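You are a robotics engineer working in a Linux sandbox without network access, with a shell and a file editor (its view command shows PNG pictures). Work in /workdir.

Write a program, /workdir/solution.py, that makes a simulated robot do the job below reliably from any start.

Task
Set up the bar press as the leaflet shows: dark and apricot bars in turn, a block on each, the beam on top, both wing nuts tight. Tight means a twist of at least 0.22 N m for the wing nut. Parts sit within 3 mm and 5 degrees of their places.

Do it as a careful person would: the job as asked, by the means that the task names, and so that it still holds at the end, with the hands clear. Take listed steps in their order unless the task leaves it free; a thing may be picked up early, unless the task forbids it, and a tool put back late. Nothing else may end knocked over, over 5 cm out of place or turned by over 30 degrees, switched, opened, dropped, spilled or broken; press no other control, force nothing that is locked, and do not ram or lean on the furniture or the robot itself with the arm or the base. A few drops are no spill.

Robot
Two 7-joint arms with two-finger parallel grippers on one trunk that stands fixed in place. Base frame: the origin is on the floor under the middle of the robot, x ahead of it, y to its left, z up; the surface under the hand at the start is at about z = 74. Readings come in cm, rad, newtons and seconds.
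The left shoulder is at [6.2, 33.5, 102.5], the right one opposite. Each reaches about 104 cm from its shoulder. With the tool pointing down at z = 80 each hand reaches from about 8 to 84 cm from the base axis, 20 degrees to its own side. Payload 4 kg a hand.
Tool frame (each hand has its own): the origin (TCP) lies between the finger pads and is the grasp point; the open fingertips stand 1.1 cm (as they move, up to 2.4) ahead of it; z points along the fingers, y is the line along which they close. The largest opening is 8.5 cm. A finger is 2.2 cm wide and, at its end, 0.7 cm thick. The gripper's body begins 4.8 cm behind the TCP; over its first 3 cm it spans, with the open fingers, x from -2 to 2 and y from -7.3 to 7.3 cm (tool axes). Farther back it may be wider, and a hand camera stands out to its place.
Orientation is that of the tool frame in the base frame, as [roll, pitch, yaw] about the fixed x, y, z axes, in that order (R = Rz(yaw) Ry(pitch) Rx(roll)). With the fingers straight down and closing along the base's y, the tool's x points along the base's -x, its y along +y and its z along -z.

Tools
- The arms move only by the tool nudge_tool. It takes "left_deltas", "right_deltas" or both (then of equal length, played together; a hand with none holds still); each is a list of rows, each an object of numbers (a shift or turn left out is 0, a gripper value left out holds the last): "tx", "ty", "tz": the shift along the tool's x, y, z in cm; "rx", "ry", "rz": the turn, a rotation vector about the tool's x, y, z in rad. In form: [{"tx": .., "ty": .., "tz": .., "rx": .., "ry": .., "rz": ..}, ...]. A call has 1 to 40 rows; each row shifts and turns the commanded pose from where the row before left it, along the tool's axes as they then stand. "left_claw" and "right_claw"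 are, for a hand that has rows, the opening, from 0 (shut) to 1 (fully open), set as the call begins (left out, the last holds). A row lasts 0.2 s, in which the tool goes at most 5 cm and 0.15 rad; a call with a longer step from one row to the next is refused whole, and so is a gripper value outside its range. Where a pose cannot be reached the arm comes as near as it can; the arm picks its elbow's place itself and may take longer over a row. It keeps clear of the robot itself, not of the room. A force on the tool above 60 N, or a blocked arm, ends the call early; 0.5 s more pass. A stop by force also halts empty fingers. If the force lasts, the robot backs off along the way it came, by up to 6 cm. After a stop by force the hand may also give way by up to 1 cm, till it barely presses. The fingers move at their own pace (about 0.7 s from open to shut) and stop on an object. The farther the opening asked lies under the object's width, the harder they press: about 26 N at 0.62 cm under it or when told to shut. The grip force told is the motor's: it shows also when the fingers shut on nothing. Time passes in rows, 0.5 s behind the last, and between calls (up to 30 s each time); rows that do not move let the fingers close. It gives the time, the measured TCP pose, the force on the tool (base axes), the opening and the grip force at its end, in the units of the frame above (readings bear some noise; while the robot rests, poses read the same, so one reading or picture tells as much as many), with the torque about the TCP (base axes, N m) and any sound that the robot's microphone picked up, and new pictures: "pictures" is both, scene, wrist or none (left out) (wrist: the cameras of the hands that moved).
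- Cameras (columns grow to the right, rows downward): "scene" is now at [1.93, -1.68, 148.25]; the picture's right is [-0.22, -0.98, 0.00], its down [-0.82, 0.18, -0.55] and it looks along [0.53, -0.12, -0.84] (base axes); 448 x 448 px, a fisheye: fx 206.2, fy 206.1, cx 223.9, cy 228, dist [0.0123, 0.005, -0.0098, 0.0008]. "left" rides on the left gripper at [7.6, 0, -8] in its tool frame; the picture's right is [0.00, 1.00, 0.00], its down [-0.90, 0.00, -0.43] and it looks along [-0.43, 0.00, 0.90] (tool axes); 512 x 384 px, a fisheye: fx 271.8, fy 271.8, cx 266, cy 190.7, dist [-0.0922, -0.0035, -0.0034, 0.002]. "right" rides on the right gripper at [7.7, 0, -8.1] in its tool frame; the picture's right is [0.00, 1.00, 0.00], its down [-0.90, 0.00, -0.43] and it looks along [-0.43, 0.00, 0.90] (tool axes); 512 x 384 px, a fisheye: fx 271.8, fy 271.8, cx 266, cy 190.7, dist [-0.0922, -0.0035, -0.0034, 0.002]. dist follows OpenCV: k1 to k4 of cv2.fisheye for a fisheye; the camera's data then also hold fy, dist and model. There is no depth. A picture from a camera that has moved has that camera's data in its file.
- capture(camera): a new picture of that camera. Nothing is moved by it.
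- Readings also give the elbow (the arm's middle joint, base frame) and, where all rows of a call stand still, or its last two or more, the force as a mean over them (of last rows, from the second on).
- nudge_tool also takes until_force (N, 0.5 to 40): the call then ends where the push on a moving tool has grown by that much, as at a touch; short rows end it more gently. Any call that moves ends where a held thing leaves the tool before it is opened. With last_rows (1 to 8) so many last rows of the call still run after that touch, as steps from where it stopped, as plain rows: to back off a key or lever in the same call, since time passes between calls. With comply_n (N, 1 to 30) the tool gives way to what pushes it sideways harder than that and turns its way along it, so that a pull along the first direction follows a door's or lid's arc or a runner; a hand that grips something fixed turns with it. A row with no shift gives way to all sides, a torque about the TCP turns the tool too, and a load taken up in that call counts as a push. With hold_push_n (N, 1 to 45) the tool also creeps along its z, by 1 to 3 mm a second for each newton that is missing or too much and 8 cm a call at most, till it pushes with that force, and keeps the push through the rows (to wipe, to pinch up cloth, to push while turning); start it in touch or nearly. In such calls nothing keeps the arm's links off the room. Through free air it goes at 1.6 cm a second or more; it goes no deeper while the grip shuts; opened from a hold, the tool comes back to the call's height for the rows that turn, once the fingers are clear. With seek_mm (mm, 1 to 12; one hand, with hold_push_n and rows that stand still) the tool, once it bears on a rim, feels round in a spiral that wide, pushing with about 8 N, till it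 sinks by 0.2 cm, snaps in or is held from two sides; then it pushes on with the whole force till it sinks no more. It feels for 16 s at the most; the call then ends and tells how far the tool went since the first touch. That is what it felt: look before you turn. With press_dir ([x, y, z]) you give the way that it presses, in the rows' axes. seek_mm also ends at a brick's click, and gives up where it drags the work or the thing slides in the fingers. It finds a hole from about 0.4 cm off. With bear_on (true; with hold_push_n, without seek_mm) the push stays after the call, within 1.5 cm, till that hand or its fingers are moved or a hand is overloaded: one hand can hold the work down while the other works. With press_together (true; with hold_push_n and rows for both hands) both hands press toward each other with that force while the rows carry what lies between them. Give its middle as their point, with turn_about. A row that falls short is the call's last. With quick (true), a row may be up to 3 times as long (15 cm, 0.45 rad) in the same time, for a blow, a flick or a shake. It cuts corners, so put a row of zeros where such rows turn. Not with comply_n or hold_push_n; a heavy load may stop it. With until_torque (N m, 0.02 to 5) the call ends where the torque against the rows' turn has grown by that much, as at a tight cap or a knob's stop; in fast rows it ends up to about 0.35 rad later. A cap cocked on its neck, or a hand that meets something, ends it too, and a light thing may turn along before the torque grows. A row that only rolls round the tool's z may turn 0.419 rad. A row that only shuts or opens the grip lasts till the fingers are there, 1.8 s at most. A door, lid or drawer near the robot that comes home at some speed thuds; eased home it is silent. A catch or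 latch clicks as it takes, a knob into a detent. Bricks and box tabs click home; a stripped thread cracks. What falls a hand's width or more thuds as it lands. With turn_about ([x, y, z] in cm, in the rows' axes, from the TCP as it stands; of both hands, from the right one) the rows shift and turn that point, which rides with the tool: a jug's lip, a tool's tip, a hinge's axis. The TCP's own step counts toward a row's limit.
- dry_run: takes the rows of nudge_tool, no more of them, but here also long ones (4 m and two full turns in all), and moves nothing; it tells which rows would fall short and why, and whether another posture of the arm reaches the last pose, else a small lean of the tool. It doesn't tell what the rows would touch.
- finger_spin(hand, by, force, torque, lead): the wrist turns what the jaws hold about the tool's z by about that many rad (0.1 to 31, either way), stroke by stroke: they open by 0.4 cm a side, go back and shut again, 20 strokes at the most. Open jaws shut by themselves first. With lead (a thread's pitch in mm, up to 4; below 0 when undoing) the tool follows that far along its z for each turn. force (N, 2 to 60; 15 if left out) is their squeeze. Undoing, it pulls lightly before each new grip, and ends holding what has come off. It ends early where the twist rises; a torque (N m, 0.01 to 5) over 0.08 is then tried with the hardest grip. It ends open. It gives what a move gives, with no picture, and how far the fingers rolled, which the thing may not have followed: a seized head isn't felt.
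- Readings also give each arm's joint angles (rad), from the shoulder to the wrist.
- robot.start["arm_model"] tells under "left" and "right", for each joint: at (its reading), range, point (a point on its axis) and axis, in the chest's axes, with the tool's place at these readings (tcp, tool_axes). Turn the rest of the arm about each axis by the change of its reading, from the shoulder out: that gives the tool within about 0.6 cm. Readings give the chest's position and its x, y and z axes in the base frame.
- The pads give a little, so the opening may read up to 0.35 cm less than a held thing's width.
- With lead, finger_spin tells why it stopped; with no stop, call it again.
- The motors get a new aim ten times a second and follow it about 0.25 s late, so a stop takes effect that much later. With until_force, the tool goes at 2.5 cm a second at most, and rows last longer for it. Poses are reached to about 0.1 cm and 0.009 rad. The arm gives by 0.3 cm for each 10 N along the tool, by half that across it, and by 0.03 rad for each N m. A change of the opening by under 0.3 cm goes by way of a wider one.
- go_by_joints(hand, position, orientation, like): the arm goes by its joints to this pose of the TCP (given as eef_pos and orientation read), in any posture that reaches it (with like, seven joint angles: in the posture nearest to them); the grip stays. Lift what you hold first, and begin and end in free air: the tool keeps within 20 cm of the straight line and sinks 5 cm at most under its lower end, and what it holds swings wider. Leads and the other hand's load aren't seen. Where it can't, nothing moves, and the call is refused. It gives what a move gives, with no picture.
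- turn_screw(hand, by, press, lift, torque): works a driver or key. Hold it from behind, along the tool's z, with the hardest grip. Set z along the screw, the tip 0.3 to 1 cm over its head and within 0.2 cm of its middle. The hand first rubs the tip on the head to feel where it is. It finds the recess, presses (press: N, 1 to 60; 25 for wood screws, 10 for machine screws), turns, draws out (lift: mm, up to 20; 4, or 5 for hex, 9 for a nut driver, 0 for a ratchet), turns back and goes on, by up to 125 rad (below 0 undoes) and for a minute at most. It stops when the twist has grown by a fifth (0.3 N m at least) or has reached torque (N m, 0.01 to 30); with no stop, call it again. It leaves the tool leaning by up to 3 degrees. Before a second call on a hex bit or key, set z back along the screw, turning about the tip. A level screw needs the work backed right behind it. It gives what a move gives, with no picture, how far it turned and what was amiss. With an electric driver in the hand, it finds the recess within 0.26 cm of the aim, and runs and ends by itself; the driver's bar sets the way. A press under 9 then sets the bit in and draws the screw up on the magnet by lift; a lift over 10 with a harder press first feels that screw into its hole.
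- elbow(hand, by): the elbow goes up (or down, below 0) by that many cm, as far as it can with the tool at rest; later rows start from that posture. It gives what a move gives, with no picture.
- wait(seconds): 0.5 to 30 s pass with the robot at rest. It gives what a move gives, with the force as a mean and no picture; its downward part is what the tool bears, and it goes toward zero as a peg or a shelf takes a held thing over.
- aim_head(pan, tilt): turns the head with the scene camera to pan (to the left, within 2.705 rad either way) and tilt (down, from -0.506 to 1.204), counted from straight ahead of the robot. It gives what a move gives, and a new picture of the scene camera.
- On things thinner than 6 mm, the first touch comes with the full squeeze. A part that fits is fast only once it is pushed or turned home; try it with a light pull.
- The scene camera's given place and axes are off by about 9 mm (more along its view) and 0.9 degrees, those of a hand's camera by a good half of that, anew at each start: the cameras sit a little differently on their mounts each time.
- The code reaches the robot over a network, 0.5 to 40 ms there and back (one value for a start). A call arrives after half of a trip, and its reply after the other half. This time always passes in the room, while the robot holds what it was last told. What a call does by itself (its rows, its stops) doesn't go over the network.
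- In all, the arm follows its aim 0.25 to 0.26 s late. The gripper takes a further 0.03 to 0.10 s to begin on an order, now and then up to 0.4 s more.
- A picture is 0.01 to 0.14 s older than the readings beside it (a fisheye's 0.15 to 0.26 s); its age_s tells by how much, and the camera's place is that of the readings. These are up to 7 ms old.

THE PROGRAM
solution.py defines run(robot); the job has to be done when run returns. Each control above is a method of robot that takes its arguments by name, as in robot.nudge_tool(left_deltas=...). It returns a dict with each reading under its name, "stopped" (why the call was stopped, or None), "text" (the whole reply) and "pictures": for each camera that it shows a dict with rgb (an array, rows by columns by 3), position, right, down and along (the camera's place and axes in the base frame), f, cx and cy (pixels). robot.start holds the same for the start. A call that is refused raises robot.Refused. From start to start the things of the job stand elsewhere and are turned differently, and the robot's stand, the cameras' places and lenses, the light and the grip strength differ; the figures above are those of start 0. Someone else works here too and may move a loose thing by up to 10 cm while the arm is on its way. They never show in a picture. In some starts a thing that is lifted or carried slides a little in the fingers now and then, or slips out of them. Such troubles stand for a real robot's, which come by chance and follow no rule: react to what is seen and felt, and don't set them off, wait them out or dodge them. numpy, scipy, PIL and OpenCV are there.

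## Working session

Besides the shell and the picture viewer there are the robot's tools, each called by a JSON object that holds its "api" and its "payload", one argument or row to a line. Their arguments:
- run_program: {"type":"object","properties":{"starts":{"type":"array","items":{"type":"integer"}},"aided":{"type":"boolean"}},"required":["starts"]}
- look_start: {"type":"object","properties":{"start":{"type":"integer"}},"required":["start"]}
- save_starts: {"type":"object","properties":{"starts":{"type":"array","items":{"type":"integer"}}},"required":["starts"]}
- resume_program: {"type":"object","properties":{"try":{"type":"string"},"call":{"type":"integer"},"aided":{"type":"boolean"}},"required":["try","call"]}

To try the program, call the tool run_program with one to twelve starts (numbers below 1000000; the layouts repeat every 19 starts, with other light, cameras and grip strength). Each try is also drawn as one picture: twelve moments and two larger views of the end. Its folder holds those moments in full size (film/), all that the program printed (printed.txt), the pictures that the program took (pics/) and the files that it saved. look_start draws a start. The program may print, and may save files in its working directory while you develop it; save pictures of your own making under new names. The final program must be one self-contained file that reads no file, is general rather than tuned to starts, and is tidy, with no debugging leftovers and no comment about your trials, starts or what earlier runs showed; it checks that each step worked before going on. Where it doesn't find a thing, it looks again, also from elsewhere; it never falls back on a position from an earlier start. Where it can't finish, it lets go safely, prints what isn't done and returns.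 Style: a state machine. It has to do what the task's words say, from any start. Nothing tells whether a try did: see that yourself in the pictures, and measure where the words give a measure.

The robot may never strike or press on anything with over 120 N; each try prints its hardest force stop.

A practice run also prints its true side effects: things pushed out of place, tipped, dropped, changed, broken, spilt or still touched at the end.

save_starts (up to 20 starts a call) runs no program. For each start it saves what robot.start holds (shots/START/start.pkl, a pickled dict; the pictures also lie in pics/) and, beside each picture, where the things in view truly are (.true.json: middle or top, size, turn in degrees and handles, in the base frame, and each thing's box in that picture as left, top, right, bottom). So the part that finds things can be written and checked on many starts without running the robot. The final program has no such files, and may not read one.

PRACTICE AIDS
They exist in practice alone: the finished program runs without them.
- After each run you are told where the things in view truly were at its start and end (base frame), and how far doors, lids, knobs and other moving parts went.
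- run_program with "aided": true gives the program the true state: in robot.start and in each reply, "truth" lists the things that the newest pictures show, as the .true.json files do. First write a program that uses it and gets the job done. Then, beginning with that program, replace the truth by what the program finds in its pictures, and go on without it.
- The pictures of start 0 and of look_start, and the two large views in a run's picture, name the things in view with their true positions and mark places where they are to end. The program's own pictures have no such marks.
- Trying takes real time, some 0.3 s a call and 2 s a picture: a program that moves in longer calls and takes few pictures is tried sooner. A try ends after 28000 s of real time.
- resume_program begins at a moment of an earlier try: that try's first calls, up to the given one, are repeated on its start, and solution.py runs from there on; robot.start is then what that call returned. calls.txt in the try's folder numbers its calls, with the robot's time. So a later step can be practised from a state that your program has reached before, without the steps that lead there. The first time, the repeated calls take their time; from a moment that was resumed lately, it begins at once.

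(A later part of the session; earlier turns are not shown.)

```bash
cd /workdir; cat src/a_geometry.py src/b_view.py src/c_fit.py
```

```text
"""Set up the bar press: side walls, cross plates, bars, blocks, beam and wing nuts.

Lengths are in cm, angles in rad, forces in N. A pose is a 4 x 4 matrix in the robot's base frame.
"""
import functools
import itertools
from dataclasses import dataclass, replace

import cv2
import numpy as np
from scipy import ndimage
from scipy.spatial.transform import Rotation

HANDS = ("left", "right")
FULL_OPENING = 8.5
TABLE_Z = 74.0
MAT_Z = 75.4
WORK_AREA = ((15.0, 92.0), (-70.0, 62.0))

# The press, measured from the middle of the base's top face; x runs along the grooves.
BASE_HEIGHT = 2.35
GROOVE_Y = 4.5
GROOVE_DEPTH = 0.95
SLOT_PITCH = 3.55
MOULD_TOP = 3.45
STUD_X = 10.8
SHOULDER_TOP = 5.6
STUD_TOP = 8.2


# ---------------------------------------------------------------- poses

def shift(x=0.0, y=0.0, z=0.0):
    pose = np.eye(4)
    pose[:3, 3] = x, y, z
    return pose


def turn(x=0.0, y=0.0, z=0.0):
    """The turn given by a rotation vector."""
    pose = np.eye(4)
    pose[:3, :3] = cv2.Rodrigues(np.array([x, y, z], float))[0]
    return pose


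def small_step(vector):
    return shift(*vector[:3]) @ turn(*vector[3:])


def inverse(pose):
    result = np.eye(4)
    result[:3, :3] = pose[:3, :3].T
    result[:3, 3] = -pose[:3, 3] @ pose[:3, :3]
    return result


def apply(pose, points):
    return np.asarray(points, float) @ pose[:3, :3].T + pose[:3, 3]


def rotation_vector(pose):
    return Rotation.from_matrix(pose[:3, :3]).as_rotvec()


def gap(a, b):
    """Distance and angle between two poses."""
    step = inverse(a) @ b
    return np.linalg.norm(step[:3, 3]), np.linalg.norm(rotation_vector(step))


def heading(pose):
    return np.arctan2(pose[1, 0], pose[0, 0])


def unit(vectors):
    return vectors / (np.linalg.norm(vectors, axis=-1, keepdims=True) + 1e-12)


def wrap(angle):
    return (angle + np.pi) % (2 * np.pi) - np.pi


HALF_TURN = turn(z=np.pi)
FINGERS_DOWN = turn(y=np.pi)


# ---------------------------------------------------------------- shapes

def box(x, y, z):
    """A box from three (low, high) spans; a single number is a half width about zero."""
    return np.array([(-s, s) if np.isscalar(s) else sorted(s) for s in (x, y, z)], float).T


def ray_hits(boxes, origin, rays, reach=np.inf):
    """Which rays from the origin meet one of the boxes within `reach` ray lengths."""
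    scale = 1 / np.where(np.abs(rays) < 1e-9, 1e-9, rays)
    hit = np.zeros(rays.shape[:-1], bool)
    for low, high in boxes:
        a, b = (low - origin) * scale, (high - origin) * scale
        enter, leave = np.minimum(a, b).max(-1), np.maximum(a, b).min(-1)
        hit |= (enter < leave) & (leave > 0) & (enter < reach)
    return hit


def box_distance(boxes, points):
    """Distance of each point from the nearest box, below zero inside one."""
    out = np.maximum(boxes[:, None, 0] - points, points - boxes[:, None, 1])
    return (np.linalg.norm(np.maximum(out, 0), axis=-1) + np.minimum(out.max(-1), 0)).min(0)


def wireframe(boxes, spacing):
    """Points along the edges of the boxes."""
    points = []
    for low, high in boxes:
        for k in range(3):
            ticks = [np.linspace(low[i], high[i], 2 + (i == k) * int((high[i] - low[i]) / spacing)) for i in range(3)]
            points.append(np.stack(np.meshgrid(*ticks), -1).reshape(-1, 3))
    return np.concatenate(points)


class Shape:
    """A rigid thing made of boxes, with sample points along its outer edges.

    `lines` are lists of points, joined by further edges. `bulk` are boxes that hide things
    and are in the way, but have no edges of their own. `rounding` is the radius of the edges.
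    """

    def __init__(self, boxes, lines=(), bulk=(), rounding=0.0, spacing=0.4):
        self.rounding = rounding
        self.boxes = np.array(list(boxes) + list(bulk))
        self.low, self.high = self.boxes[:, 0].min(0), self.boxes[:, 1].max(0)
        self.middle = (self.low + self.high) / 2
        self.corners, self.wire = np.unique(wireframe(self.boxes, 1e3), axis=0), wireframe(self.boxes, spacing)
        samples = [s for b in boxes for s in self._box_edges(b, spacing)]
        for a, b in (pair for line in lines for pair in zip(np.array(line), np.array(line)[1:])):
            count = max(1, round(np.linalg.norm(b - a) / spacing))
            samples += [(a + (b - a) * (k + 0.5) / count, unit(b - a), np.zeros((2, 3))) for k in range(count)]
        self.points, self.tangents, self.faces = (np.array([each[k] for each in samples], float) for k in range(3))

    def _box_edges(self, bounds, spacing):
        """Yields point, tangent and the two vectors that lead across the faces beside the edge."""
        size, axes = bounds[1] - bounds[0], np.eye(3)
        for k, (i, j) in enumerate([(1, 2), (0, 2), (0, 1)]):
            count = max(2, int(size[k] / spacing))
            margin = min(0.15 + self.rounding, 0.35 * size[k])
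            for side_i, side_j in itertools.product((0, 1), repeat=2):
                out_i, out_j = axes[i] * (2 * side_i - 1), axes[j] * (2 * side_j - 1)
                corner = axes[i] * bounds[side_i, i] + axes[j] * bounds[side_j, j]
                for along in np.linspace(bounds[0, k] + margin, bounds[1, k] - margin, count):
                    point = corner + axes[k] * along
                    beside = point + 0.02 * np.array([out_i - out_j, out_j - out_i, out_i + out_j])
                    if box_distance(self.boxes, beside).min() > 0:
                        yield point, axes[k], np.array([-out_i * size[i], -out_j * size[j]])


def circle(x, z, radius):
    return [(x + radius * np.cos(a), radius * np.sin(a), z) for a in np.linspace(0, 2 * np.pi, 25)]


def base_shape():
    top, sides = (-GROOVE_DEPTH, 0), (-1, 1)
    boxes = [box(12.8, 6.6, (-BASE_HEIGHT, -GROOVE_DEPTH)), box(8.86, GROOVE_Y - 0.56, top)]
    boxes += [box(8.86, (s * (GROOVE_Y + 0.56), s * 6.6), top) for s in sides]
    boxes += [box((s * 8.86, s * 12.8), 6.6, top) for s in sides]
    posts = [box((s * STUD_X - r, s * STUD_X + r), r, (0, height))
             for s in sides for r, height in ((0.8, SHOULDER_TOP), (0.4, STUD_TOP))]
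    return Shape(boxes, bulk=posts, spacing=0.6)


def wall_shape():
    """The slots are on the side of -y."""
    cuts = [-8.8] + [k * SLOT_PITCH + s * 0.205 for k in range(-2, 3) for s in (-1, 1)] + [8.8]
    ribs = [box(span, (-0.5, -0.08), (0, 4.4)) for span in zip(cuts[::2], cuts[1::2])]
    return Shape([box(8.8, (-0.08, 0.5), (0, 4.4))] + ribs)


def nut_shape():
    """The wings stand out along x."""
    wing = [(0.95, 0.15), (2.0, 1.05), (2.12, 1.85), (1.85, 2.25), (1.4, 2.3), (1.05, 1.9), (0.85, 1.1)]
    lines = [[(s * x, y, z) for x, z in wing] for s in (-1, 1) for y in (-0.18, 0.18)]
    lines += [circle(0, z, radius) for z in (0, 1.05) for radius in (0.44, 0.86)]
    bulk = [box(x, y, (0, 1.05)) for x, y in ((0.82, 0.3), (0.62, 0.62), (0.3, 0.82))]
    bulk += [box((s * 1.1, s * 2.0), 0.18, (1.05, 2.15)) for s in (-1, 1)]
    return Shape([], lines, bulk, spacing=0.15)


BASE = base_shape()
NUT = nut_shape()
RACK = Shape([box(6.5, 2.2, (-4.4, -2.05))], spacing=20)
WALL = wall_shape()
PLATE = Shape([box(4.35, 0.15, (0, 3.6))], spacing=0.25)
BAR = Shape([box(3.8, 1.5, (0, 2.0))], rounding=0.45, spacing=0.25)
BLOCK = Shape([box(3.9, 1.55, (0, 1.6)), box(2.55, 0.8, (1.6, 3.6))], spacing=0.25)
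BEAM = Shape([box(12.6, 1.4, (0, 1.6))], [circle(s * STUD_X, 1.6, 0.46) for s in (-1, 1)])
LEAFLET = Shape([box(21, (0, 0.1), (0, 29.7))], bulk=[box(20.9, (0.1, 8), (0, 29.6))], spacing=1.5)
MAT = Shape([box(42, 18, (-1.4, 0))], spacing=1.5)
TRAY = Shape([box(12, 5.75, (0, 0.4))] + [box(12, (s * 5.35, s * 5.75), (0.4, 1.2)) for s in (-1, 1)]
             + [box((s * 11.6, s * 12), 5.35, (0.4, 1.2)) for s in (-1, 1)], spacing=0.8)


def fingertip_reach(opening):
    """How far the fingertips stand ahead of the TCP: they swing on links."""
    return np.sqrt(5.67 ** 2 - (opening / 2 - 0.55) ** 2) - 3.2


def finger_boxes(opening, closing_to=None):
    """The fingers at this opening, with their tips as far ahead as they will be once they close."""
    tip, inner = fingertip_reach(closing_to or opening), opening / 2
    steps = [(1.1, 0.75, 0, 1.8), (1.1, 1.3, 1.8, 3.8), (1.9, 1.5, 3.8, 7.0), (1.4, 3.1, 4.2, 5.6),
             (1.4, 3.1 + 0.3 * (4.25 - inner), 5.6, 7.0)]
    return np.array([box(width, (s * inner, s * (inner + thick)), (tip - far, tip - near))
                     for width, thick, near, far in steps for s in (-1, 1)])


PALM_BOXES = np.array([box(2.0, 7.3, (-10, -4.8)), box(4.0, 4.4, (-16, -7.8))])
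WRIST_BOXES = np.array([box((3.6, 10.7), 2.9, (-13.4, -6.1)), box(5.2, 5.2, (-36, -13.6))])


@dataclass(eq=False)
class Thing:
    name: str
    shape: Shape
    pose: np.ndarray

    @property
    def middle(self):
        return apply(self.pose, self.shape.middle)

    def distance(self, points, plumb=False):
        """How far each point is from the thing; with `plumb`, at the height of the thing's middle."""
        if plumb:
            points = points * (1, 1, 0) + (0, 0, self.middle[2])
        return box_distance(self.shape.boxes, apply(inverse(self.pose), points))



SHOULDER_BAR = Thing("shoulder bar", Shape([], bulk=[box((-3, 14), 42, (84, 89.7))], spacing=2), np.eye(4))
TABLE = Thing("table", Shape([], bulk=[box((19, 120), 90, (70, TABLE_Z))], spacing=50), np.eye(4))


def clearance(shape, pose, things):
    """How near a shape at that pose comes to any of the things, up to 3 cm; below zero if it cuts into one."""
    wire, nearest = apply(pose, shape.wire), 3.0
    low, high = wire.min(0) - nearest, wire.max(0) + nearest
    for thing in things:
        corners = apply(thing.pose, thing.shape.corners)
        if (corners.min(0) < high).all() and (corners.max(0) > low).all():
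            close = wire[((wire > corners.min(0) - nearest) & (wire < corners.max(0) + nearest)).all(1)]
            nearest = thing.distance(close).min(initial=nearest)
            if nearest < 0:
                break
            edges = apply(inverse(pose) @ thing.pose, thing.shape.wire)
            edges = edges[((edges > shape.low - nearest) & (edges < shape.high + nearest)).all(1)]
            nearest = box_distance(shape.boxes, edges).min(initial=nearest)
    return nearest


@functools.cache
def hand_shape(opening=FULL_OPENING, closing_to=None):
    return Shape([], bulk=[*finger_boxes(opening, closing_to), *PALM_BOXES, *WRIST_BOXES], spacing=0.5)


def lowest(shape, pose):
    return (shape.corners @ pose[2, :3]).min() + pose[2, 3]
# ---------------------------------------------------------------- pictures

def camera_pose(picture):
    pose = shift(*picture["position"])
    pose[:3, :3] = Rotation.from_matrix(np.array([picture["right"], picture["down"], picture["along"]]).T).as_matrix()
    return pose


class View:
    """A picture from a hand camera. `mounts` holds, by hand, the camera's pose in the tool frame."""

    def __init__(self, picture, hand, tool, opening, mounts):
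        self.hand, self.tool, self.opening, self.mounts = hand, tool, opening, mounts
        self.rgb = np.asarray(picture["rgb"]).astype(np.float32)
        self.focal = np.array([picture["f"], picture.get("fy", picture["f"])])
        self.centre = np.array([picture["cx"], picture["cy"]])
        self.lens = np.r_[np.array(picture["dist"])[::-1], 1.0]
        self.gripper = np.concatenate([finger_boxes(opening), PALM_BOXES]) + [[-0.15], [0.15]]
        self.tones, self.likenesses = None, {}

    @property
    def camera(self):
        return self.tool @ self.mounts[self.hand]

    def pixels(self, local):
        """Fisheye projection of points in the camera's own frame."""
        radius = np.hypot(local[..., 0], local[..., 1]) + 1e-12
        angle = np.arctan2(radius, local[..., 2])
        bent = angle * np.polyval(self.lens, np.minimum(angle, 1.5) ** 2)
        return self.centre + self.focal * local[..., :2] * (bent / radius)[..., None]

    def project(self, points):
        return self.pixels(apply(inverse(self.camera), points))

    def sees(self, points, things=()):
        """Which points are in the picture, hidden neither by the gripper nor by one of the things."""
        eye = self.camera[:3, 3]
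        pixels = self.project(points)
        seen = ((pixels > 5) & (pixels < np.array(self.rgb.shape[1::-1]) - 6)).all(-1)
        seen &= np.linalg.norm(pixels - self.centre, axis=-1) < 0.9 * self.focal[0]
        rays = points - eye
        reach = 1 - 0.1 / np.linalg.norm(rays, axis=-1)
        for pose, boxes in [(self.tool, self.gripper)] + [(t.pose, t.shape.boxes) for t in things]:
            seen &= ~ray_hits(boxes, apply(inverse(pose), eye), rays @ pose[:3, :3], reach)
        return seen

    def likeness(self, colour):
        """How well each pixel agrees with a colour, from 0 to 1."""
        if self.tones is None:
            logs = np.log(self.rgb + 6)
            ground = level_grid(around(self.camera[:3, 3], 30), 1.0, MAT_Z)
            ground = ground[self.sees(ground) & (ground[..., 0] > WORK_AREA[0][0] + 10)]
            grey = sample(logs, self.project(ground)[None])[0]
            red, green, blue = np.moveaxis(logs - np.median(grey, axis=0), -1, 0)
            self.tones = dict(light=green, warm=red - blue, ruddy=red - 2 * green + blue)
        if colour not in self.likenesses:
            self.likenesses[colour] = colour(**self.tones).astype(np.float32)
        return self.likenesses[colour]


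def level_grid(area, cell, z):
    """The middles of the cells of a level grid over ((x from, to), (y from, to)), in rows of x."""
    ticks = [np.arange(low + cell / 2, high, cell) for low, high in area]
    return np.stack(np.meshgrid(*ticks, [z], indexing="ij"), -1)[:, :, 0]


def around(point, radius):
    return np.round(point[:2])[:, None] + (-radius, radius)


def sample(image, pixels):
    pixels = pixels.astype(np.float32)
    return cv2.remap(image, pixels[..., 0], pixels[..., 1], cv2.INTER_LINEAR, borderMode=cv2.BORDER_REPLICATE)



def ramp(values, low, high):
    return ((values - low) / (high - low)).clip(0, 1)


def golden(light, warm, ruddy):
    """Pale wood, and apricot too."""
    return ramp(warm + 0.3 * np.minimum(light, 0) - ruddy, 0.1, 0.45)


def apricot(light, warm, ruddy):
    return ramp(warm + 0.5 * light - ruddy, 0.5, 0.9)


def brown(light, warm, ruddy):
    return ramp(warm + 2 * ruddy - 0.3 * light, 0.1, 0.55) * ramp(ruddy - 0.1 * warm, -0.03, 0.04) * ramp(light, -2, -1.5)


def dark(light, warm, ruddy):
    return np.maximum(brown(light, warm, ruddy), ramp(-light, 0.35, 0.9))


def white(light, warm, ruddy):
    return ramp(light - np.maximum(warm - 0.1, 0), 0.0, 0.55)


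def printed(light, warm, ruddy):
    return np.maximum(ramp(light, 0.1, 0.35), golden(light, warm, ruddy))


def bluish(light, warm, ruddy):
    return ramp(-warm, -0.12, 0.18)


def busy(light, warm, ruddy):
    """Small glints and shades, as on a shiny nut."""
    return np.sqrt(np.maximum(cv2.cornerMinEigenVal(np.float32(light.clip(-1.2, 1)), 9, 3), 0))


def steel(light, warm, ruddy):
    return ramp(light - np.maximum(warm - 0.1, 0), -0.5, 0.8) - brown(light, warm, ruddy)


class Plan:
    """The views laid over one another on a level plane; what lies at that level shows sharply."""

    CELL = 0.25

    def __init__(self, views, area, z, things=()):
        self.points = level_grid(area, self.CELL, z)
        coarse = level_grid(area, 1.0, z)
        self.layers = []
        for view in views:
            rays = view.camera[:3, 3] - coarse
            weight = cv2.erode(view.sees(coarse, things) * rays[..., 2] ** 4 / (rays ** 2).sum(-1) ** 3, None)
            if weight.any():
                self.layers.append([view] + [cv2.resize(a.astype(np.float32), self.points.shape[1::-1])
                                             for a in (view.project(coarse), weight)])
        self.weight = sum((weight for _, _, weight in self.layers), np.full(self.points.shape[:2], 1e-9))

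    def paint(self, colour):
        return sum(sample(view.likeness(colour), pixels) * weight for view, pixels, weight in self.layers) / self.weight

    def respond(self, picture, stencil, yaws):
        """The best answer of the picture to a stencil at each place, and the yaw that gives it.

        A stencil is a list of (weight, boxes): it adds up the weighted means over those areas.
        """
        radius = np.ceil(max(np.linalg.norm(np.array(boxes), axis=-1).max() for _, boxes in stencil))
        cells = level_grid(around(np.zeros(2), radius + self.CELL / 2), self.CELL, 0)
        best, best_yaw = np.full(picture.shape, -np.inf), np.zeros(picture.shape)
        for yaw in yaws:
            turned = apply(turn(z=-yaw), cells.reshape(-1, 3))
            covers = [(weight, ramp(-box_distance(np.array(boxes), turned), -0.12, 0.12)) for weight, boxes in stencil]
            kernel = sum(weight * cover / cover.sum() for weight, cover in covers).reshape(cells.shape[:2])
            answer = cv2.filter2D(picture.astype(np.float32), -1, kernel.astype(np.float32))
            best_yaw[answer > best] = yaw
            best = np.maximum(best, answer)
        return best * cv2.erode(np.float32(self.weight > 1e-6), np.ones((13, 13))), best_yaw
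# ---------------------------------------------------------------- fitting shapes to pictures

ALL_FREE = np.array([1, 1, 1, 0.2, 0.2, 0.2])
PROPPED = ALL_FREE.copy()
FIXED_HEIGHT = np.array([1, 1, 0, 0, 0, 0.2])
MOUNT_SPREAD = np.array([0.6, 0.6, 0.6, 0.015, 0.015, 0.015])


def visible_edges(view, thing, others, outline_only):
    """The edge samples of a thing that the view shows well, with the way outward across each."""
    shape = thing.shape
    eye = apply(inverse(thing.pose), view.camera[:3, 3])
    rays = shape.points - eye
    across = unit(np.cross(rays, shape.tangents))
    widths = np.einsum("nfk,nk->nf", shape.faces, across)
    across *= np.where(widths.sum(1) > 0, -1, 1)[:, None]
    outline = widths.prod(1) >= 0
    inward = unit(shape.faces).sum(1)
    points = shape.points + shape.rounding * (inward + np.where(outline[:, None], across, -unit(inward)))
    if outline_only:
        keep = outline & ~ray_hits(shape.boxes, eye, rays + 0.2 * across)
    else:
        facing = np.einsum("nfk,nk->nf", shape.faces[:, ::-1], rays) > 0
        pixels_wide = np.abs(widths) * view.focal[0] / np.linalg.norm(rays, axis=1)[:, None]
        keep = ~(facing & (pixels_wide > 0.6) & (pixels_wide < 2.0)).any(1)
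    keep &= view.sees(apply(thing.pose, shape.points), [thing, *others])
    return points[keep], across[keep]


def find_edges(view, thing, reach, others=(), colour=None):
    """Looks across each visible edge, `reach` pixels to both sides, for the step in the picture.

    With `colour`, only the outline is sought, where that colour ends.
    Gives the edge points, the pixels found, the directions searched, and which were found.
    """
    points, across = visible_edges(view, thing, others, colour is not None)
    if not len(points):
        return points, np.zeros((0, 2)), np.zeros((0, 2)), np.zeros(0, bool)
    pixels = view.project(apply(thing.pose, points))
    normals = unit(view.project(apply(thing.pose, points + 0.01 * across)) - pixels)
    offsets = np.arange(-reach - 1, reach + 1.01, 0.5)
    line = pixels[:, None] + offsets[:, None] * normals[:, None]
    sideways = normals[:, None, ::-1] * (1, -1)
    image = view.rgb if colour is None else view.likeness(colour)
    profile = sum(sample(image, line + k * sideways) for k in range(-2, 3)) / 5
    slope = profile[:, :-2] - profile[:, 2:]
    slope = np.linalg.norm(slope, axis=2) / 8 if colour is None else slope / 0.1
    inner = slope[:, 1:-1]
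    peaks = inner * ((inner >= slope[:, :-2]) & (inner > slope[:, 2:]) & (inner > 1))
    best = (peaks * np.exp(-(offsets[2:-2] / reach) ** 2)).argmax(1)
    before, at, after = (slope[np.arange(len(best)), best + k] for k in range(3))
    offset = offsets[best + 2] + (0.25 * (before - after) / np.minimum(before - 2 * at + after, -1e-6)).clip(-0.5, 0.5)
    return points, pixels + offset[:, None] * normals, normals, peaks.max(1) > 0


def fit(thing, views, reaches, spread=ALL_FREE, others=(), colour=None, calibrate=(), axes=None):
    """Moves the thing's pose until its edges lie on those in the views.

    `spread` tells how far each of the six freedoms may be off, in the thing's own axes. The cameras of the
    hands in `calibrate` are corrected along with it. Gives the share of the edges that then match.
    """
    origin = shift(*thing.middle) @ turn(z=heading(thing.pose)) if axes is None else axes
    within = inverse(origin) @ thing.pose
    spread = np.concatenate([spread] + [MOUNT_SPREAD] * len(calibrate))
    mounts = views[0].mounts
    first_mounts = dict(mounts)

    def errors(values, clues):
        steps = (values * spread).reshape(-1, 6)
        thing.pose = origin @ small_step(steps[0]) @ within
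        for hand, step in zip(calibrate, steps[1:]):
            mounts[hand] = first_mounts[hand] @ small_step(step)
        return np.concatenate([((view.project(apply(thing.pose, points[found])) - pixels[found]) * normals[found]).sum(1)
                               for view, (points, pixels, normals, found) in zip(views, clues)])

    values, free = np.zeros(len(spread)), np.flatnonzero(spread)
    for reach in reaches:
        clues = [find_edges(view, thing, reach, others, colour) for view in views]
        error = errors(values, clues)
        jacobian = np.array([errors(values + 1e-3 * np.eye(len(values))[k], clues) - error for k in free]).T / 1e-3
        step = np.zeros(len(free))
        for scale in (reach / 2, reach / 4, reach / 4, reach / 5):
            weighted = jacobian.T / (1 + ((error + jacobian @ step) / scale) ** 2)
            step = -np.linalg.solve(weighted @ jacobian + np.eye(len(free)), weighted @ error + values[free])
        values[free] += step
        error = errors(values, clues)
    return (np.abs(error) < 0.8).sum() / max(20, sum(len(clue[0]) for clue in clues))
```

```bash
cd /workdir; cat src/d_arms.py src/e_find.py src/f_grips.py
```

```text
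# ---------------------------------------------------------------- arms

class Setback(Exception):
    """A step did not work out; the text says how."""


class Kinematics:
    """One arm with its elbow on top, to tell beforehand which poses it reaches."""

    UPPER_ARM, FOREARM, WRIST_TO_TCP = 42.1, 31.4, 31.0

    def __init__(self, start, hand):
        model = start["arm_model"][hand]
        chest = shift(*start["chest position"])
        chest[:3, :3] = np.array(start["chest axes"]).T
        self.limits = np.array(model["range"])
        self.shoulder = apply(chest, [*model["point"][0][:2], model["point"][1][2]])
        self.sense = np.sign(model["axis"][0][2])

    def wrist(self, pose):
        """The wrist as seen from the shoulder."""
        return pose[:3, 3] - self.WRIST_TO_TCP * pose[:3, 2] - self.shoulder

    def bearing(self, pose):
        x, y, _ = self.wrist(pose)
        return np.arctan2(y, x)

    def posture(self, pose):
        """The seven joint angles for a pose; the arm is stretched out if the pose is too far."""
        wrist, upper, fore = self.wrist(pose), self.UPPER_ARM, self.FOREARM
        bend = np.arccos(np.clip((wrist @ wrist - upper ** 2 - fore ** 2) / (2 * upper * fore), -1, 1))
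        lean = np.arctan2(np.hypot(*wrist[:2]), wrist[2]) - np.arctan2(fore * np.sin(bend), upper + fore * np.cos(bend))
        hand = inverse(turn(z=self.bearing(pose)) @ turn(y=lean + bend)) @ pose @ HALF_TURN
        twist, flex, roll = np.arctan2(hand[1, 2], hand[0, 2]), np.arccos(hand[2, 2]), np.arctan2(hand[2, 1], -hand[2, 0])
        return np.array([self.sense * self.bearing(pose), lean, 0, bend, -self.sense * twist, flex, -self.sense * roll])

    def spare(self, pose):
        """How much room the joints have left at the pose, in rad; below zero if it is too little."""
        joints = self.posture(pose)
        low = np.maximum(self.limits[:, 0] + 0.2, (-2.0, -9, -9, -9, -1.7, 0.2, -9))
        high = np.minimum(self.limits[:, 1] - (0, 0.2, 0, 0.05, 0, 0.1, 0.2), (2.0, 9, 9, 9, 1.7, 9, 9))
        return min((joints - low).min(), (high - joints).min())

    def within_reach(self, pose):
        """The pose, drawn level toward the shoulder as far as is needed to reach it easily."""
        wrist = self.wrist(pose)
        excess = np.hypot(*wrist[:2]) - np.sqrt(72.0 ** 2 - wrist[2] ** 2)
        return shift(*-max(excess, 0) * unit(wrist[:2])) @ pose


def tool_pose(position, yaw, pitch=0.0):
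    """Fingers down with the camera toward `yaw`; a pitch above zero lifts the camera's view."""
    return shift(*position) @ turn(z=yaw + np.pi) @ turn(y=-pitch) @ FINGERS_DOWN


def view_pose(target, distance, yaw, slant=0.0):
    """The tool pose whose camera sees the target, clear of the fingers, `slant` off the vertical."""
    pose = tool_pose((0, 0, 0), yaw, slant - 0.26)
    pose[:3, 3] = target - apply(pose, (7.6 - 0.26 * distance, 0, 0.966 * distance - 8))
    return pose


class Arms:
    """The robot's two arms and hand cameras, with the newest readings."""

    MAX_ROWS = 40

    def __init__(self, robot):
        self.robot, self.reading = robot, dict(robot.start)
        self.kinematics = {hand: Kinematics(robot.start, hand) for hand in HANDS}
        self.mounts = {hand: inverse(self.pose(hand)) @ camera_pose(robot.start["pictures"][hand]) for hand in HANDS}

    def call(self, tool, **arguments):
        try:
            reply = getattr(self.robot, tool)(**arguments)
        except self.robot.Refused as refusal:
            raise Setback(f"{tool} was refused: {refusal}") from None
        self.reading.update(reply)
        return reply

    def pose(self, hand):
        pose = shift(*self.reading[f"{hand}_eef_pos"])
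        pose[:3, :3] = Rotation.from_euler("xyz", self.reading[f"{hand}_orientation"]).as_matrix()
        return pose

    def joints(self, hand):
        return np.array(self.reading[f"{hand}_joint angles"])

    def opening(self, hand):
        return self.reading[f"{hand}_grip_width"]

    def force(self, hand):
        return np.array(self.reading[f"{hand}_wrist_force"])

    def torque(self, hand):
        return np.array(self.reading[f"{hand}_ft_torque"])

    def wait(self, seconds=0.5):
        self.call("wait", seconds=seconds)

    def look(self, *hands):
        """A picture from each of these hands, once the arms are at rest."""
        self.wait()
        return [View(self.robot.capture(camera=hand)["pictures"][hand], hand, self.pose(hand),
                     self.opening(hand), self.mounts) for hand in hands]

    def leg(self, hand, start, goal, speed):
        """Poses from start to goal, a row apart. The hand rolls the way round that its last joint allows."""
        arm = self.kinematics[hand]
        roll = wrap(heading(goal) - heading(start))
        if abs(roll) > 0.3:
            last_joint = self.joints(hand)[6] + arm.sense * (
                wrap(heading(start) - heading(self.pose(hand))) + roll - arm.bearing(goal) + arm.bearing(self.pose(hand)))
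            roll -= arm.sense * 2 * np.pi * np.round(last_joint / (2 * np.pi))
        tilt = rotation_vector(inverse(turn(z=roll) @ start) @ goal)
        travel = goal[:3, 3] - start[:3, 3]
        swing = np.linalg.norm(tilt) + abs(roll)
        count = int(np.ceil(max(np.linalg.norm(travel) / speed, swing / min(0.14, 0.07 * speed), 1)))
        ramp = np.minimum(np.arange(1, count + 4), np.arange(count + 3, 0, -1)).clip(max=3) if count > 2 else np.ones(count)
        poses = []
        for share in np.cumsum(ramp) / ramp.sum():
            pose = turn(z=share * roll) @ start @ turn(*share * tilt)
            pose[:3, 3] = start[:3, 3] + share * travel
            poses.append(pose)
        return poses

    @staticmethod
    def row(step):
        values = np.r_[step[:3, 3], rotation_vector(step)]
        return dict(zip(("tx", "ty", "tz", "rx", "ry", "rz"), values.tolist()))

    def nudge(self, rows, **options):
        """Plays the rows of each hand; tells why the robot stopped early, or None."""
        count = max(map(len, rows.values()))
        for first in range(0, count, self.MAX_ROWS):
            chunk = {f"{hand}_deltas": (steps + [{}] * count)[first:min(first + self.MAX_ROWS, count)]
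                     for hand, steps in rows.items()}
            stopped = self.call("nudge_tool", **chunk, **options)["stopped"]
            if stopped:
                return stopped
        return None

    def move(self, routes, speed=4.5, **options):
        """Takes each hand along its list of poses, `speed` cm a row."""
        rows = {}
        for hand, route in routes.items():
            poses = [self.pose(hand)]
            for goal in route:
                poses += self.leg(hand, poses[-1], goal, speed)
            rows[hand] = [self.row(inverse(a) @ b) for a, b in zip(poses, poses[1:])]
        return self.nudge(rows, **options)

    def take_posture(self, hand, goal):
        """Goes to a pose in free air by the joints, which puts the elbow on top."""
        self.call("go_by_joints", hand=hand, position=goal[:3, 3].tolist(),
                  orientation=Rotation.from_matrix(goal[:3, :3]).as_euler("xyz").tolist(),
                  like=self.kinematics[hand].posture(goal).tolist())

    def settle(self, hand, goal, tip):
        """Goes to a pose close by, exactly for the point `tip` of the tool frame. Tells whether the way was free.

        The arm ignores tiny steps, so each correction rides on a larger one.
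        """
        if self.move({hand: [goal]}, speed=0.5, until_force=4):
            return False
        for gain in (0.8, 0.6, 0.6, 0.6):
            error = rotation_vector(inverse(self.pose(hand)) @ goal)
            if abs(error[2]) < 0.003 and np.linalg.norm(error) < 0.01:
                break
            self.nudge({hand: [self.row(turn(z=0.025)), self.row(turn(z=-0.025) @ turn(*gain * error))]}, until_force=4)
        for gain in (0.9, 0.7, 0.7, 0.7):
            error = apply(goal, tip) - apply(self.pose(hand), tip)
            if np.linalg.norm(error * (1, 1, 0.3)) < 0.03:
                break
            rows = self.steps(hand, gain * error + (0, 0, 0.4), 1) + self.steps(hand, (0, 0, -0.4), 0.2)
            if self.nudge({hand: rows}, until_force=4):
                return False
        return True

    def roll(self, hand, angle, step=0.4, **options):
        """Rolls the hand about its own axis, clockwise as seen from the wrist."""
        count = max(1, int(np.ceil(abs(angle) / step)))
        return self.nudge({hand: [{"rz": angle / count}] * count}, **options)

    def rolled(self, hand):
        """How far the last joint is rolled clockwise from the middle of its range."""
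        return -self.kinematics[hand].sense * self.joints(hand)[6]

    def steps(self, hand, travel, length):
        """Rows of up to that length that shift the hand by a vector."""
        count = max(1, int(np.ceil(np.linalg.norm(travel) / length - 1e-6)))
        return [self.row(shift(*np.array(travel) @ self.pose(hand)[:3, :3] / count))] * count

    def set_opening(self, hand, opening):
        self.nudge({hand: [{}]}, **claw(hand, opening))

    def body(self, hand):
        """The hand as a thing that is in the way."""
        return Thing("hand", hand_shape(round(self.opening(hand), 1)), self.pose(hand))


def claw(hand, opening):
    return {} if opening is None else {f"{hand}_claw": float(np.clip(opening / FULL_OPENING, 0, 1))}


def other_hand(hand):
    return HANDS[1 - HANDS.index(hand)]
# ---------------------------------------------------------------- finding things

@dataclass
class Kind:
    """How to find one kind of thing: it shows as `stencil` in `colour` on the plan at height `level`.

    `rests` are the poses it may have, from that spot of the plan; `spread` tells how far it may be off them.
    """
    shape: Shape
    colour: object
    outline: object
    level: float
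    stencil: list
    rests: list
    yaws: tuple = (0, 180)
    least_match: float = 0.45


def patch(length, width, margin=1.0):
    """The stencil of a rectangle with these half sizes that stands out from what is around it."""
    sides = [box(length, (s * (width + 0.3), s * (width + 0.3 + margin)), 1) for s in (-1, 1)]
    ends = [box((s * (length + 0.3), s * (length + 0.3 + margin)), width, 1) for s in (-1, 1)]
    return [(1, [box(length, width, 1)]), (-0.6, sides), (-0.4, ends)]


def on_level(shape, attitude):
    """The pose of the shape in that attitude, over the origin and just touching its level."""
    pose = attitude @ shift(*-shape.middle)
    return shift(z=-lowest(shape, pose)) @ pose


def resting(shape, spread, *rolls):
    """Poses of the shape rolled by these degrees, each with the spread."""
    return [(on_level(shape, turn(x=np.radians(roll))), spread) for roll in rolls]


MAT_STENCIL = [(2 * side, [box(42, (s * 18, s * (18 - 2 * side)), 1) for s in (-1, 1)]) for side in (1, -1)]
MAT_STENCIL += [(2 * side, [box((s * 42, s * (42 - 3 * side)), 18, 1) for s in (-1, 1)]) for side in (1, -1)]
BAR_RESTS = resting(BAR, FIXED_HEIGHT, 0, 90) + resting(BAR, PROPPED, 0, 35, -35)
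BLOCK_RESTS = resting(BLOCK, FIXED_HEIGHT, 0, 90, -90, 111.8, -111.8, 180) + resting(BLOCK, PROPPED, 0, 30, -30)
NUT_RESTS = [(turn(z=yaw) @ pose, spread) for yaw in np.arange(0, np.pi, np.pi / 8)
             for pose, spread in resting(NUT, FIXED_HEIGHT, 0) + resting(NUT, ALL_FREE, 90, -90)]
GROUND = ("table", "mat", "tray")
KINDS = {
    "leaflet": Kind(LEAFLET, printed, white, 74.6, [(1, [box(21, (0.2, 4), 1)]), (-1.5, [box(21, (-2.5, -0.2), 1)])],
                    [(shift(z=0.6) @ turn(x=-np.pi / 6), FIXED_HEIGHT * 3)], (-120, -60)),
    "mat": Kind(MAT, bluish, bluish, MAT_Z, MAT_STENCIL, [(shift(z=MAT_Z - TABLE_Z), FIXED_HEIGHT)], (70, 110), 0.15),
    "tray": Kind(TRAY, white, white, 76.2, patch(12, 5.75), [(np.eye(4), FIXED_HEIGHT)], least_match=0.3),
    "base": Kind(BASE, golden, golden, 77.7, patch(12.8, 6.6), [(shift(z=BASE_HEIGHT), FIXED_HEIGHT)], least_match=0.1),
    "wall": Kind(WALL, white, None, 80.3, patch(8.8, 0.5), [(shift(z=0.5), FIXED_HEIGHT)]),
    "plate": Kind(PLATE, steel, None, 79.4, patch(4.35, 0.15, 1.2), [(shift(z=0.4), FIXED_HEIGHT)]),
    "beam": Kind(BEAM, brown, brown, 76.6, patch(12.6, 1.4), resting(BEAM, FIXED_HEIGHT, 0) + resting(BEAM, PROPPED, 0)),
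    "apricot bar": Kind(BAR, apricot, golden, 76.6, patch(3.8, 1.3), BAR_RESTS),
    "block": Kind(BLOCK, golden, golden, 76.8, patch(3.9, 1.5), BLOCK_RESTS),
    "dark bar": Kind(BAR, brown, dark, 76.6, patch(3.8, 1.3), BAR_RESTS),
    "nut": Kind(NUT, busy, None, 76.0, [(1, [box(0.8, 0.8, 1)])], NUT_RESTS, (0, 1), 0.2),
}


def on_ground(point, things):
    """The spot of the table, mat or tray under a point."""
    for name, level in (("tray", MAT_Z + 0.4), ("mat", MAT_Z)):
        if any(t.distance(np.array([[*point[:2], level - 0.1]]))[0] < 0 for t in things if t.name == name):
            return np.array([*point[:2], level])
    return np.array([*point[:2], TABLE_Z])


def best_views(views, thing, others, count=5):
    """The nearest views that show a good part of the thing."""
    points = apply(thing.pose, thing.shape.corners)
    showing = [view for view in views
               if view.sees(points).mean() > 0.3 + 0.4 * (thing.shape.high[0] < 5) and view.sees(points, others).mean() > 0.3]
    return sorted(showing, key=lambda view: np.linalg.norm(view.camera[:3, 3] - thing.middle))[:count]


def neighbours(thing, things, reach):
    points = apply(thing.pose, wireframe(thing.shape.boxes, 3))
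    return [other for other in things if other is not thing and other.name not in GROUND and other.distance(points).min() < reach]


def is_propped(thing, things):
    """Whether there is a step under the thing on which it could lean."""
    points = apply(thing.pose, thing.shape.wire)
    points[:, 2] = points[:, 2].min() + 0.6
    return any(other.distance(points).min() < 0 for other in things if other is not thing)


def refine(thing, views, things, spread):
    """Fits a thing that is roughly placed; gives the share of its edges that match."""
    kind, others = KINDS[thing.name], neighbours(thing, things, 12)
    views = best_views(views, thing, others)
    if len(views) < 2:
        return 0.0
    if kind.outline:
        fit(thing, views, (14, 9, 6, 4), spread, others, kind.outline)
    else:
        fit(thing, views, (7, 5) if thing.shape is NUT else (4,), spread, others)
    match = fit(thing, views, (3, 2, 2), spread, others)
    return match - 0.05 * (spread[3] > 0) - 0.25 * (spread is PROPPED and not is_propped(thing, things))


def turn_slots_right(wall, views):
    """The outline of a wall does not tell which side the slots are on; the dark notches on top do."""
    notches = [(k * SLOT_PITCH, -0.3, WALL.high[2]) for k in range(-2, 3)]
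    wall.pose = min(wall.pose, wall.pose @ HALF_TURN, key=lambda pose: sum(
        sample(view.likeness(white), view.project(apply(pose, notches))[None]).sum() for view in views))


def find(name, views, area, things, count):
    """Up to `count` things of a kind in the area, apart from the known things; the clearest first."""
    kind = KINDS[name]
    plan = Plan(views, area, kind.level, [t for t in things if t.name in ("leaflet", "shoulder bar")])
    yaws = np.radians(np.arange(*kind.yaws, max(1.5, 30 / kind.shape.high[0])))
    picture = plan.paint(kind.colour)
    if name == "mat":  # paint over what lies on it
        picture = cv2.morphologyEx(np.maximum(picture, np.median(picture)), cv2.MORPH_CLOSE, np.ones((65, 65)))
    answer, yaw = plan.respond(picture, kind.stencil, yaws)
    found, taken = [], things
    for _ in range(count + 8):
        for thing in taken:
            near = answer > 0.1
            if thing.name == name or thing.name not in (*GROUND, "rack") and name not in GROUND:
                answer[near] *= thing.distance(plan.points[near], plumb=True) > 1.2
        peak = np.unravel_index(answer.argmax(), answer.shape)
        strength, spot = answer[peak], shift(*on_ground(plan.points[peak], things)) @ turn(z=yaw[peak])
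        if strength < 0.15 or sum(score > 2 * strength + kind.least_match + 0.2 for score, _ in found) >= count:
            break
        answer[np.linalg.norm(plan.points - plan.points[peak], axis=-1) < 3] = 0
        taken = [Thing(name, kind.shape, spot @ rest) for rest, _ in kind.rests]
        matches = [refine(guess, views, things, spread) for guess, (_, spread) in zip(taken, kind.rests)]
        DEBUG.append((name, spot[:2, 3], round(float(strength), 2), np.round(matches, 2)))
        taken = [taken[np.argmax(matches)]] if max(matches) > kind.least_match else []
        found += [(max(matches) + 2 * strength, thing) for thing in taken]
    return [thing for _, thing in sorted(found, key=lambda pair: -pair[0])[:count]]


DEBUG = []
# ---------------------------------------------------------------- grips and places

@dataclass(eq=False)
class Grip:
    """The tool's pose in a thing's frame, the width between the pads, and how awkward the grip is."""
    pose: np.ndarray
    width: float
    cost: float

    def hand(self, gap_each_side):
        return hand_shape(self.opening(gap_each_side), self.width)

    def opening(self, gap_each_side):
        return min(self.width + 2 * gap_each_side, FULL_OPENING)


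def grips(point, across, width, depths, degrees, sideways=(0,), cost=0.0):
    """Grips that close along the y of the axes `across` and come at the point from above or at an angle about that y.

    The fingertips pass the point by one of the `depths`; `sideways` shifts the point along x.
    """
    return [Grip(shift(x) @ shift(*point) @ across @ turn(z=flip) @ turn(y=np.radians(angle)) @ FINGERS_DOWN
                 @ shift(z=depth - fingertip_reach(width)), width, cost + 1.5 * (depths[0] - depth) + 0.25 * abs(x))
            for x in sideways for flip in (0, np.pi) for angle in degrees for depth in depths]


ALONG_X, ALONG_Y, ALONG_Z = turn(z=np.pi / 2), np.eye(4), turn(x=np.pi / 2)
LEANS = (0, -7, 7, -15, 15, -25, 25, -35, 35)
ALL_ROUND = range(-180, 180, 10)
FITTING_GRIPS = {
    WALL: grips((0, 0, 3.3), ALONG_Y, 1.0, [0.75], LEANS),
    PLATE: grips((0, 0, 2.6), ALONG_Y, 0.3, [0.85, 0.5], LEANS, (0, -2.3, 2.3)),
    BAR: grips((0, 0, 1.5), ALONG_Y, 3.0, [0.6, 0.3], LEANS, (0, -1.6, 1.6)),
    BLOCK: grips((0, 0, 2.9), ALONG_Y, 1.6, [1.0, 0.5], LEANS),
    BEAM: grips((0, 0, 0.9), ALONG_Y, 2.8, [0.65, 0.3], LEANS, (0, -3, 3, -6, 6)),
    NUT: grips((0, 0, 0.7), ALONG_Y, 1.75, [0.45], [0]),
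}
OTHER_GRIPS = {
    WALL: grips((0, 0, 2.2), ALONG_Z, 4.4, [0.3], ALL_ROUND, (0, -4, 4)),
    PLATE: grips((0, 0, 1.8), ALONG_Z, 3.6, [0.8, 0.05], ALL_ROUND, (0, -3, 3)),
    BAR: grips((0, 0, 1), ALONG_X, 7.6, [0.5, 0.1, -0.3], ALL_ROUND, cost=0.5)
    + grips((0, 0, 1), ALONG_Y, 3.0, [0.5, 0.1, -0.3, -0.5], ALL_ROUND, (0, -2, 2))
    + grips((0, 0, 1), ALONG_Z, 2.0, [0.5, 0, -0.5], ALL_ROUND, (0, -2, 2)),
    BLOCK: grips((0, 0, 0.9), ALONG_X, 7.8, [0.5, 0.1], ALL_ROUND, cost=0.7) + grips((0, 0, 2.9), ALONG_X, 5.1, [0.5, 0.1], ALL_ROUND)
    + grips((0, 0, 1.8), ALONG_Z, 3.6, [0.5, 0.1], ALL_ROUND, cost=0.5) + grips((0, 0, 0.9), ALONG_Y, 3.1, [0.5, 0.1], ALL_ROUND, cost=0.3),
    BEAM: grips((0, 0, 0.8), ALONG_Z, 1.6, [0.6], ALL_ROUND, (0, -5, 5))
    + grips((0, 0, 1.1), ALONG_Y, 2.8, [0.3, 0], ALL_ROUND, (0, -5, 5)),
    NUT: grips((0, 0, 0.7), ALONG_Y, 1.75, [0.3], LEANS) + grips((0, 0, 1.6), ALONG_X, 4.24, [0.6], LEANS, cost=0.5)
    + [grip for cant in (-0.37, 0.37) for grip in grips((0, 0, 1.5), turn(z=cant) @ ALONG_X, 4.1, np.arange(1.05, 0.7, -0.05),
                                                        [side * angle for side in (-1, 1) for angle in range(81, 100, 3)])],
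}
UPSIDE_DOWN = {shape: shift(z=shape.high[2]) @ turn(x=np.pi) for shape in (WALL, PLATE, BAR, BEAM)}


def same_poses(shape, pose):
    """All the poses in which the shape looks as it does in this one."""
    if shape is WALL:
        return [pose, pose @ UPSIDE_DOWN[WALL] @ HALF_TURN]
    poses = [pose, pose @ HALF_TURN]
    return poses + [p @ UPSIDE_DOWN[shape] for p in poses if shape in UPSIDE_DOWN]


def right_way_up(thing):
    """The thing in the one of its like poses that is most upright."""
    return replace(thing, pose=max(same_poses(thing.shape, thing.pose), key=lambda pose: round(pose[2, 2], 3)))


@dataclass(eq=False)
class Place:
    """Where a part goes, in the base's frame. It meets the press `entry` above its seat, and is let go up to `drop` above."""
    name: str
    seat: np.ndarray
    entry: float
    drop: float = 0.0
    part: Thing = None

    @property
    def dip(self):
        return 0.44 * (self.name == "wall")

    @property
    def slant(self):
        return shift(x=-0.3) @ turn(y=0.05) if self.name == "wall" else np.eye(4)

    @property
    def probes(self):
        steps = (0, 0.06, -0.06, 0.12, -0.12, 0.18, -0.18)
        if self.name == "wall":
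            return [(0, y) for y in steps]
        return sorted(itertools.product(steps, (0, 0.12, -0.12)), key=lambda probe: np.hypot(*probe))[:9]


def places():
    """The parts' places in the leaflet's order. The base's x points to the robot's left."""
    across, cells = turn(z=np.pi / 2), SLOT_PITCH * np.array([1.5, 0.5, -0.5, -1.5])
    return ([Place("wall", turn(z=yaw) @ shift(0, GROOVE_Y, -GROOVE_DEPTH), GROOVE_DEPTH) for yaw in (0, np.pi)]
            + [Place("plate", shift(k * SLOT_PITCH) @ across, MOULD_TOP) for k in (0, 1, -1, 2, -2)]
            + [Place(name, shift(x) @ across, MOULD_TOP, 3.0) for name, x in zip(["dark bar", "apricot bar"] * 2, cells)]
            + [Place("block", shift(x, 0, 2.0) @ across, MOULD_TOP - 2.0) for x in cells]
            + [Place("beam", shift(z=SHOULDER_TOP), STUD_TOP - SHOULDER_TOP)]
            + [Place("nut", shift(x, 0, SHOULDER_TOP + 1.6), STUD_TOP - SHOULDER_TOP - 1.6) for x in (-STUD_X, STUD_X)])


@dataclass
class Transfer:
    """A way to carry a thing: the hand, its grip, and the pose in which the thing is let go."""
    thing: Thing
    hand: str
    grip: Grip
    goal: np.ndarray
    cost: float
```

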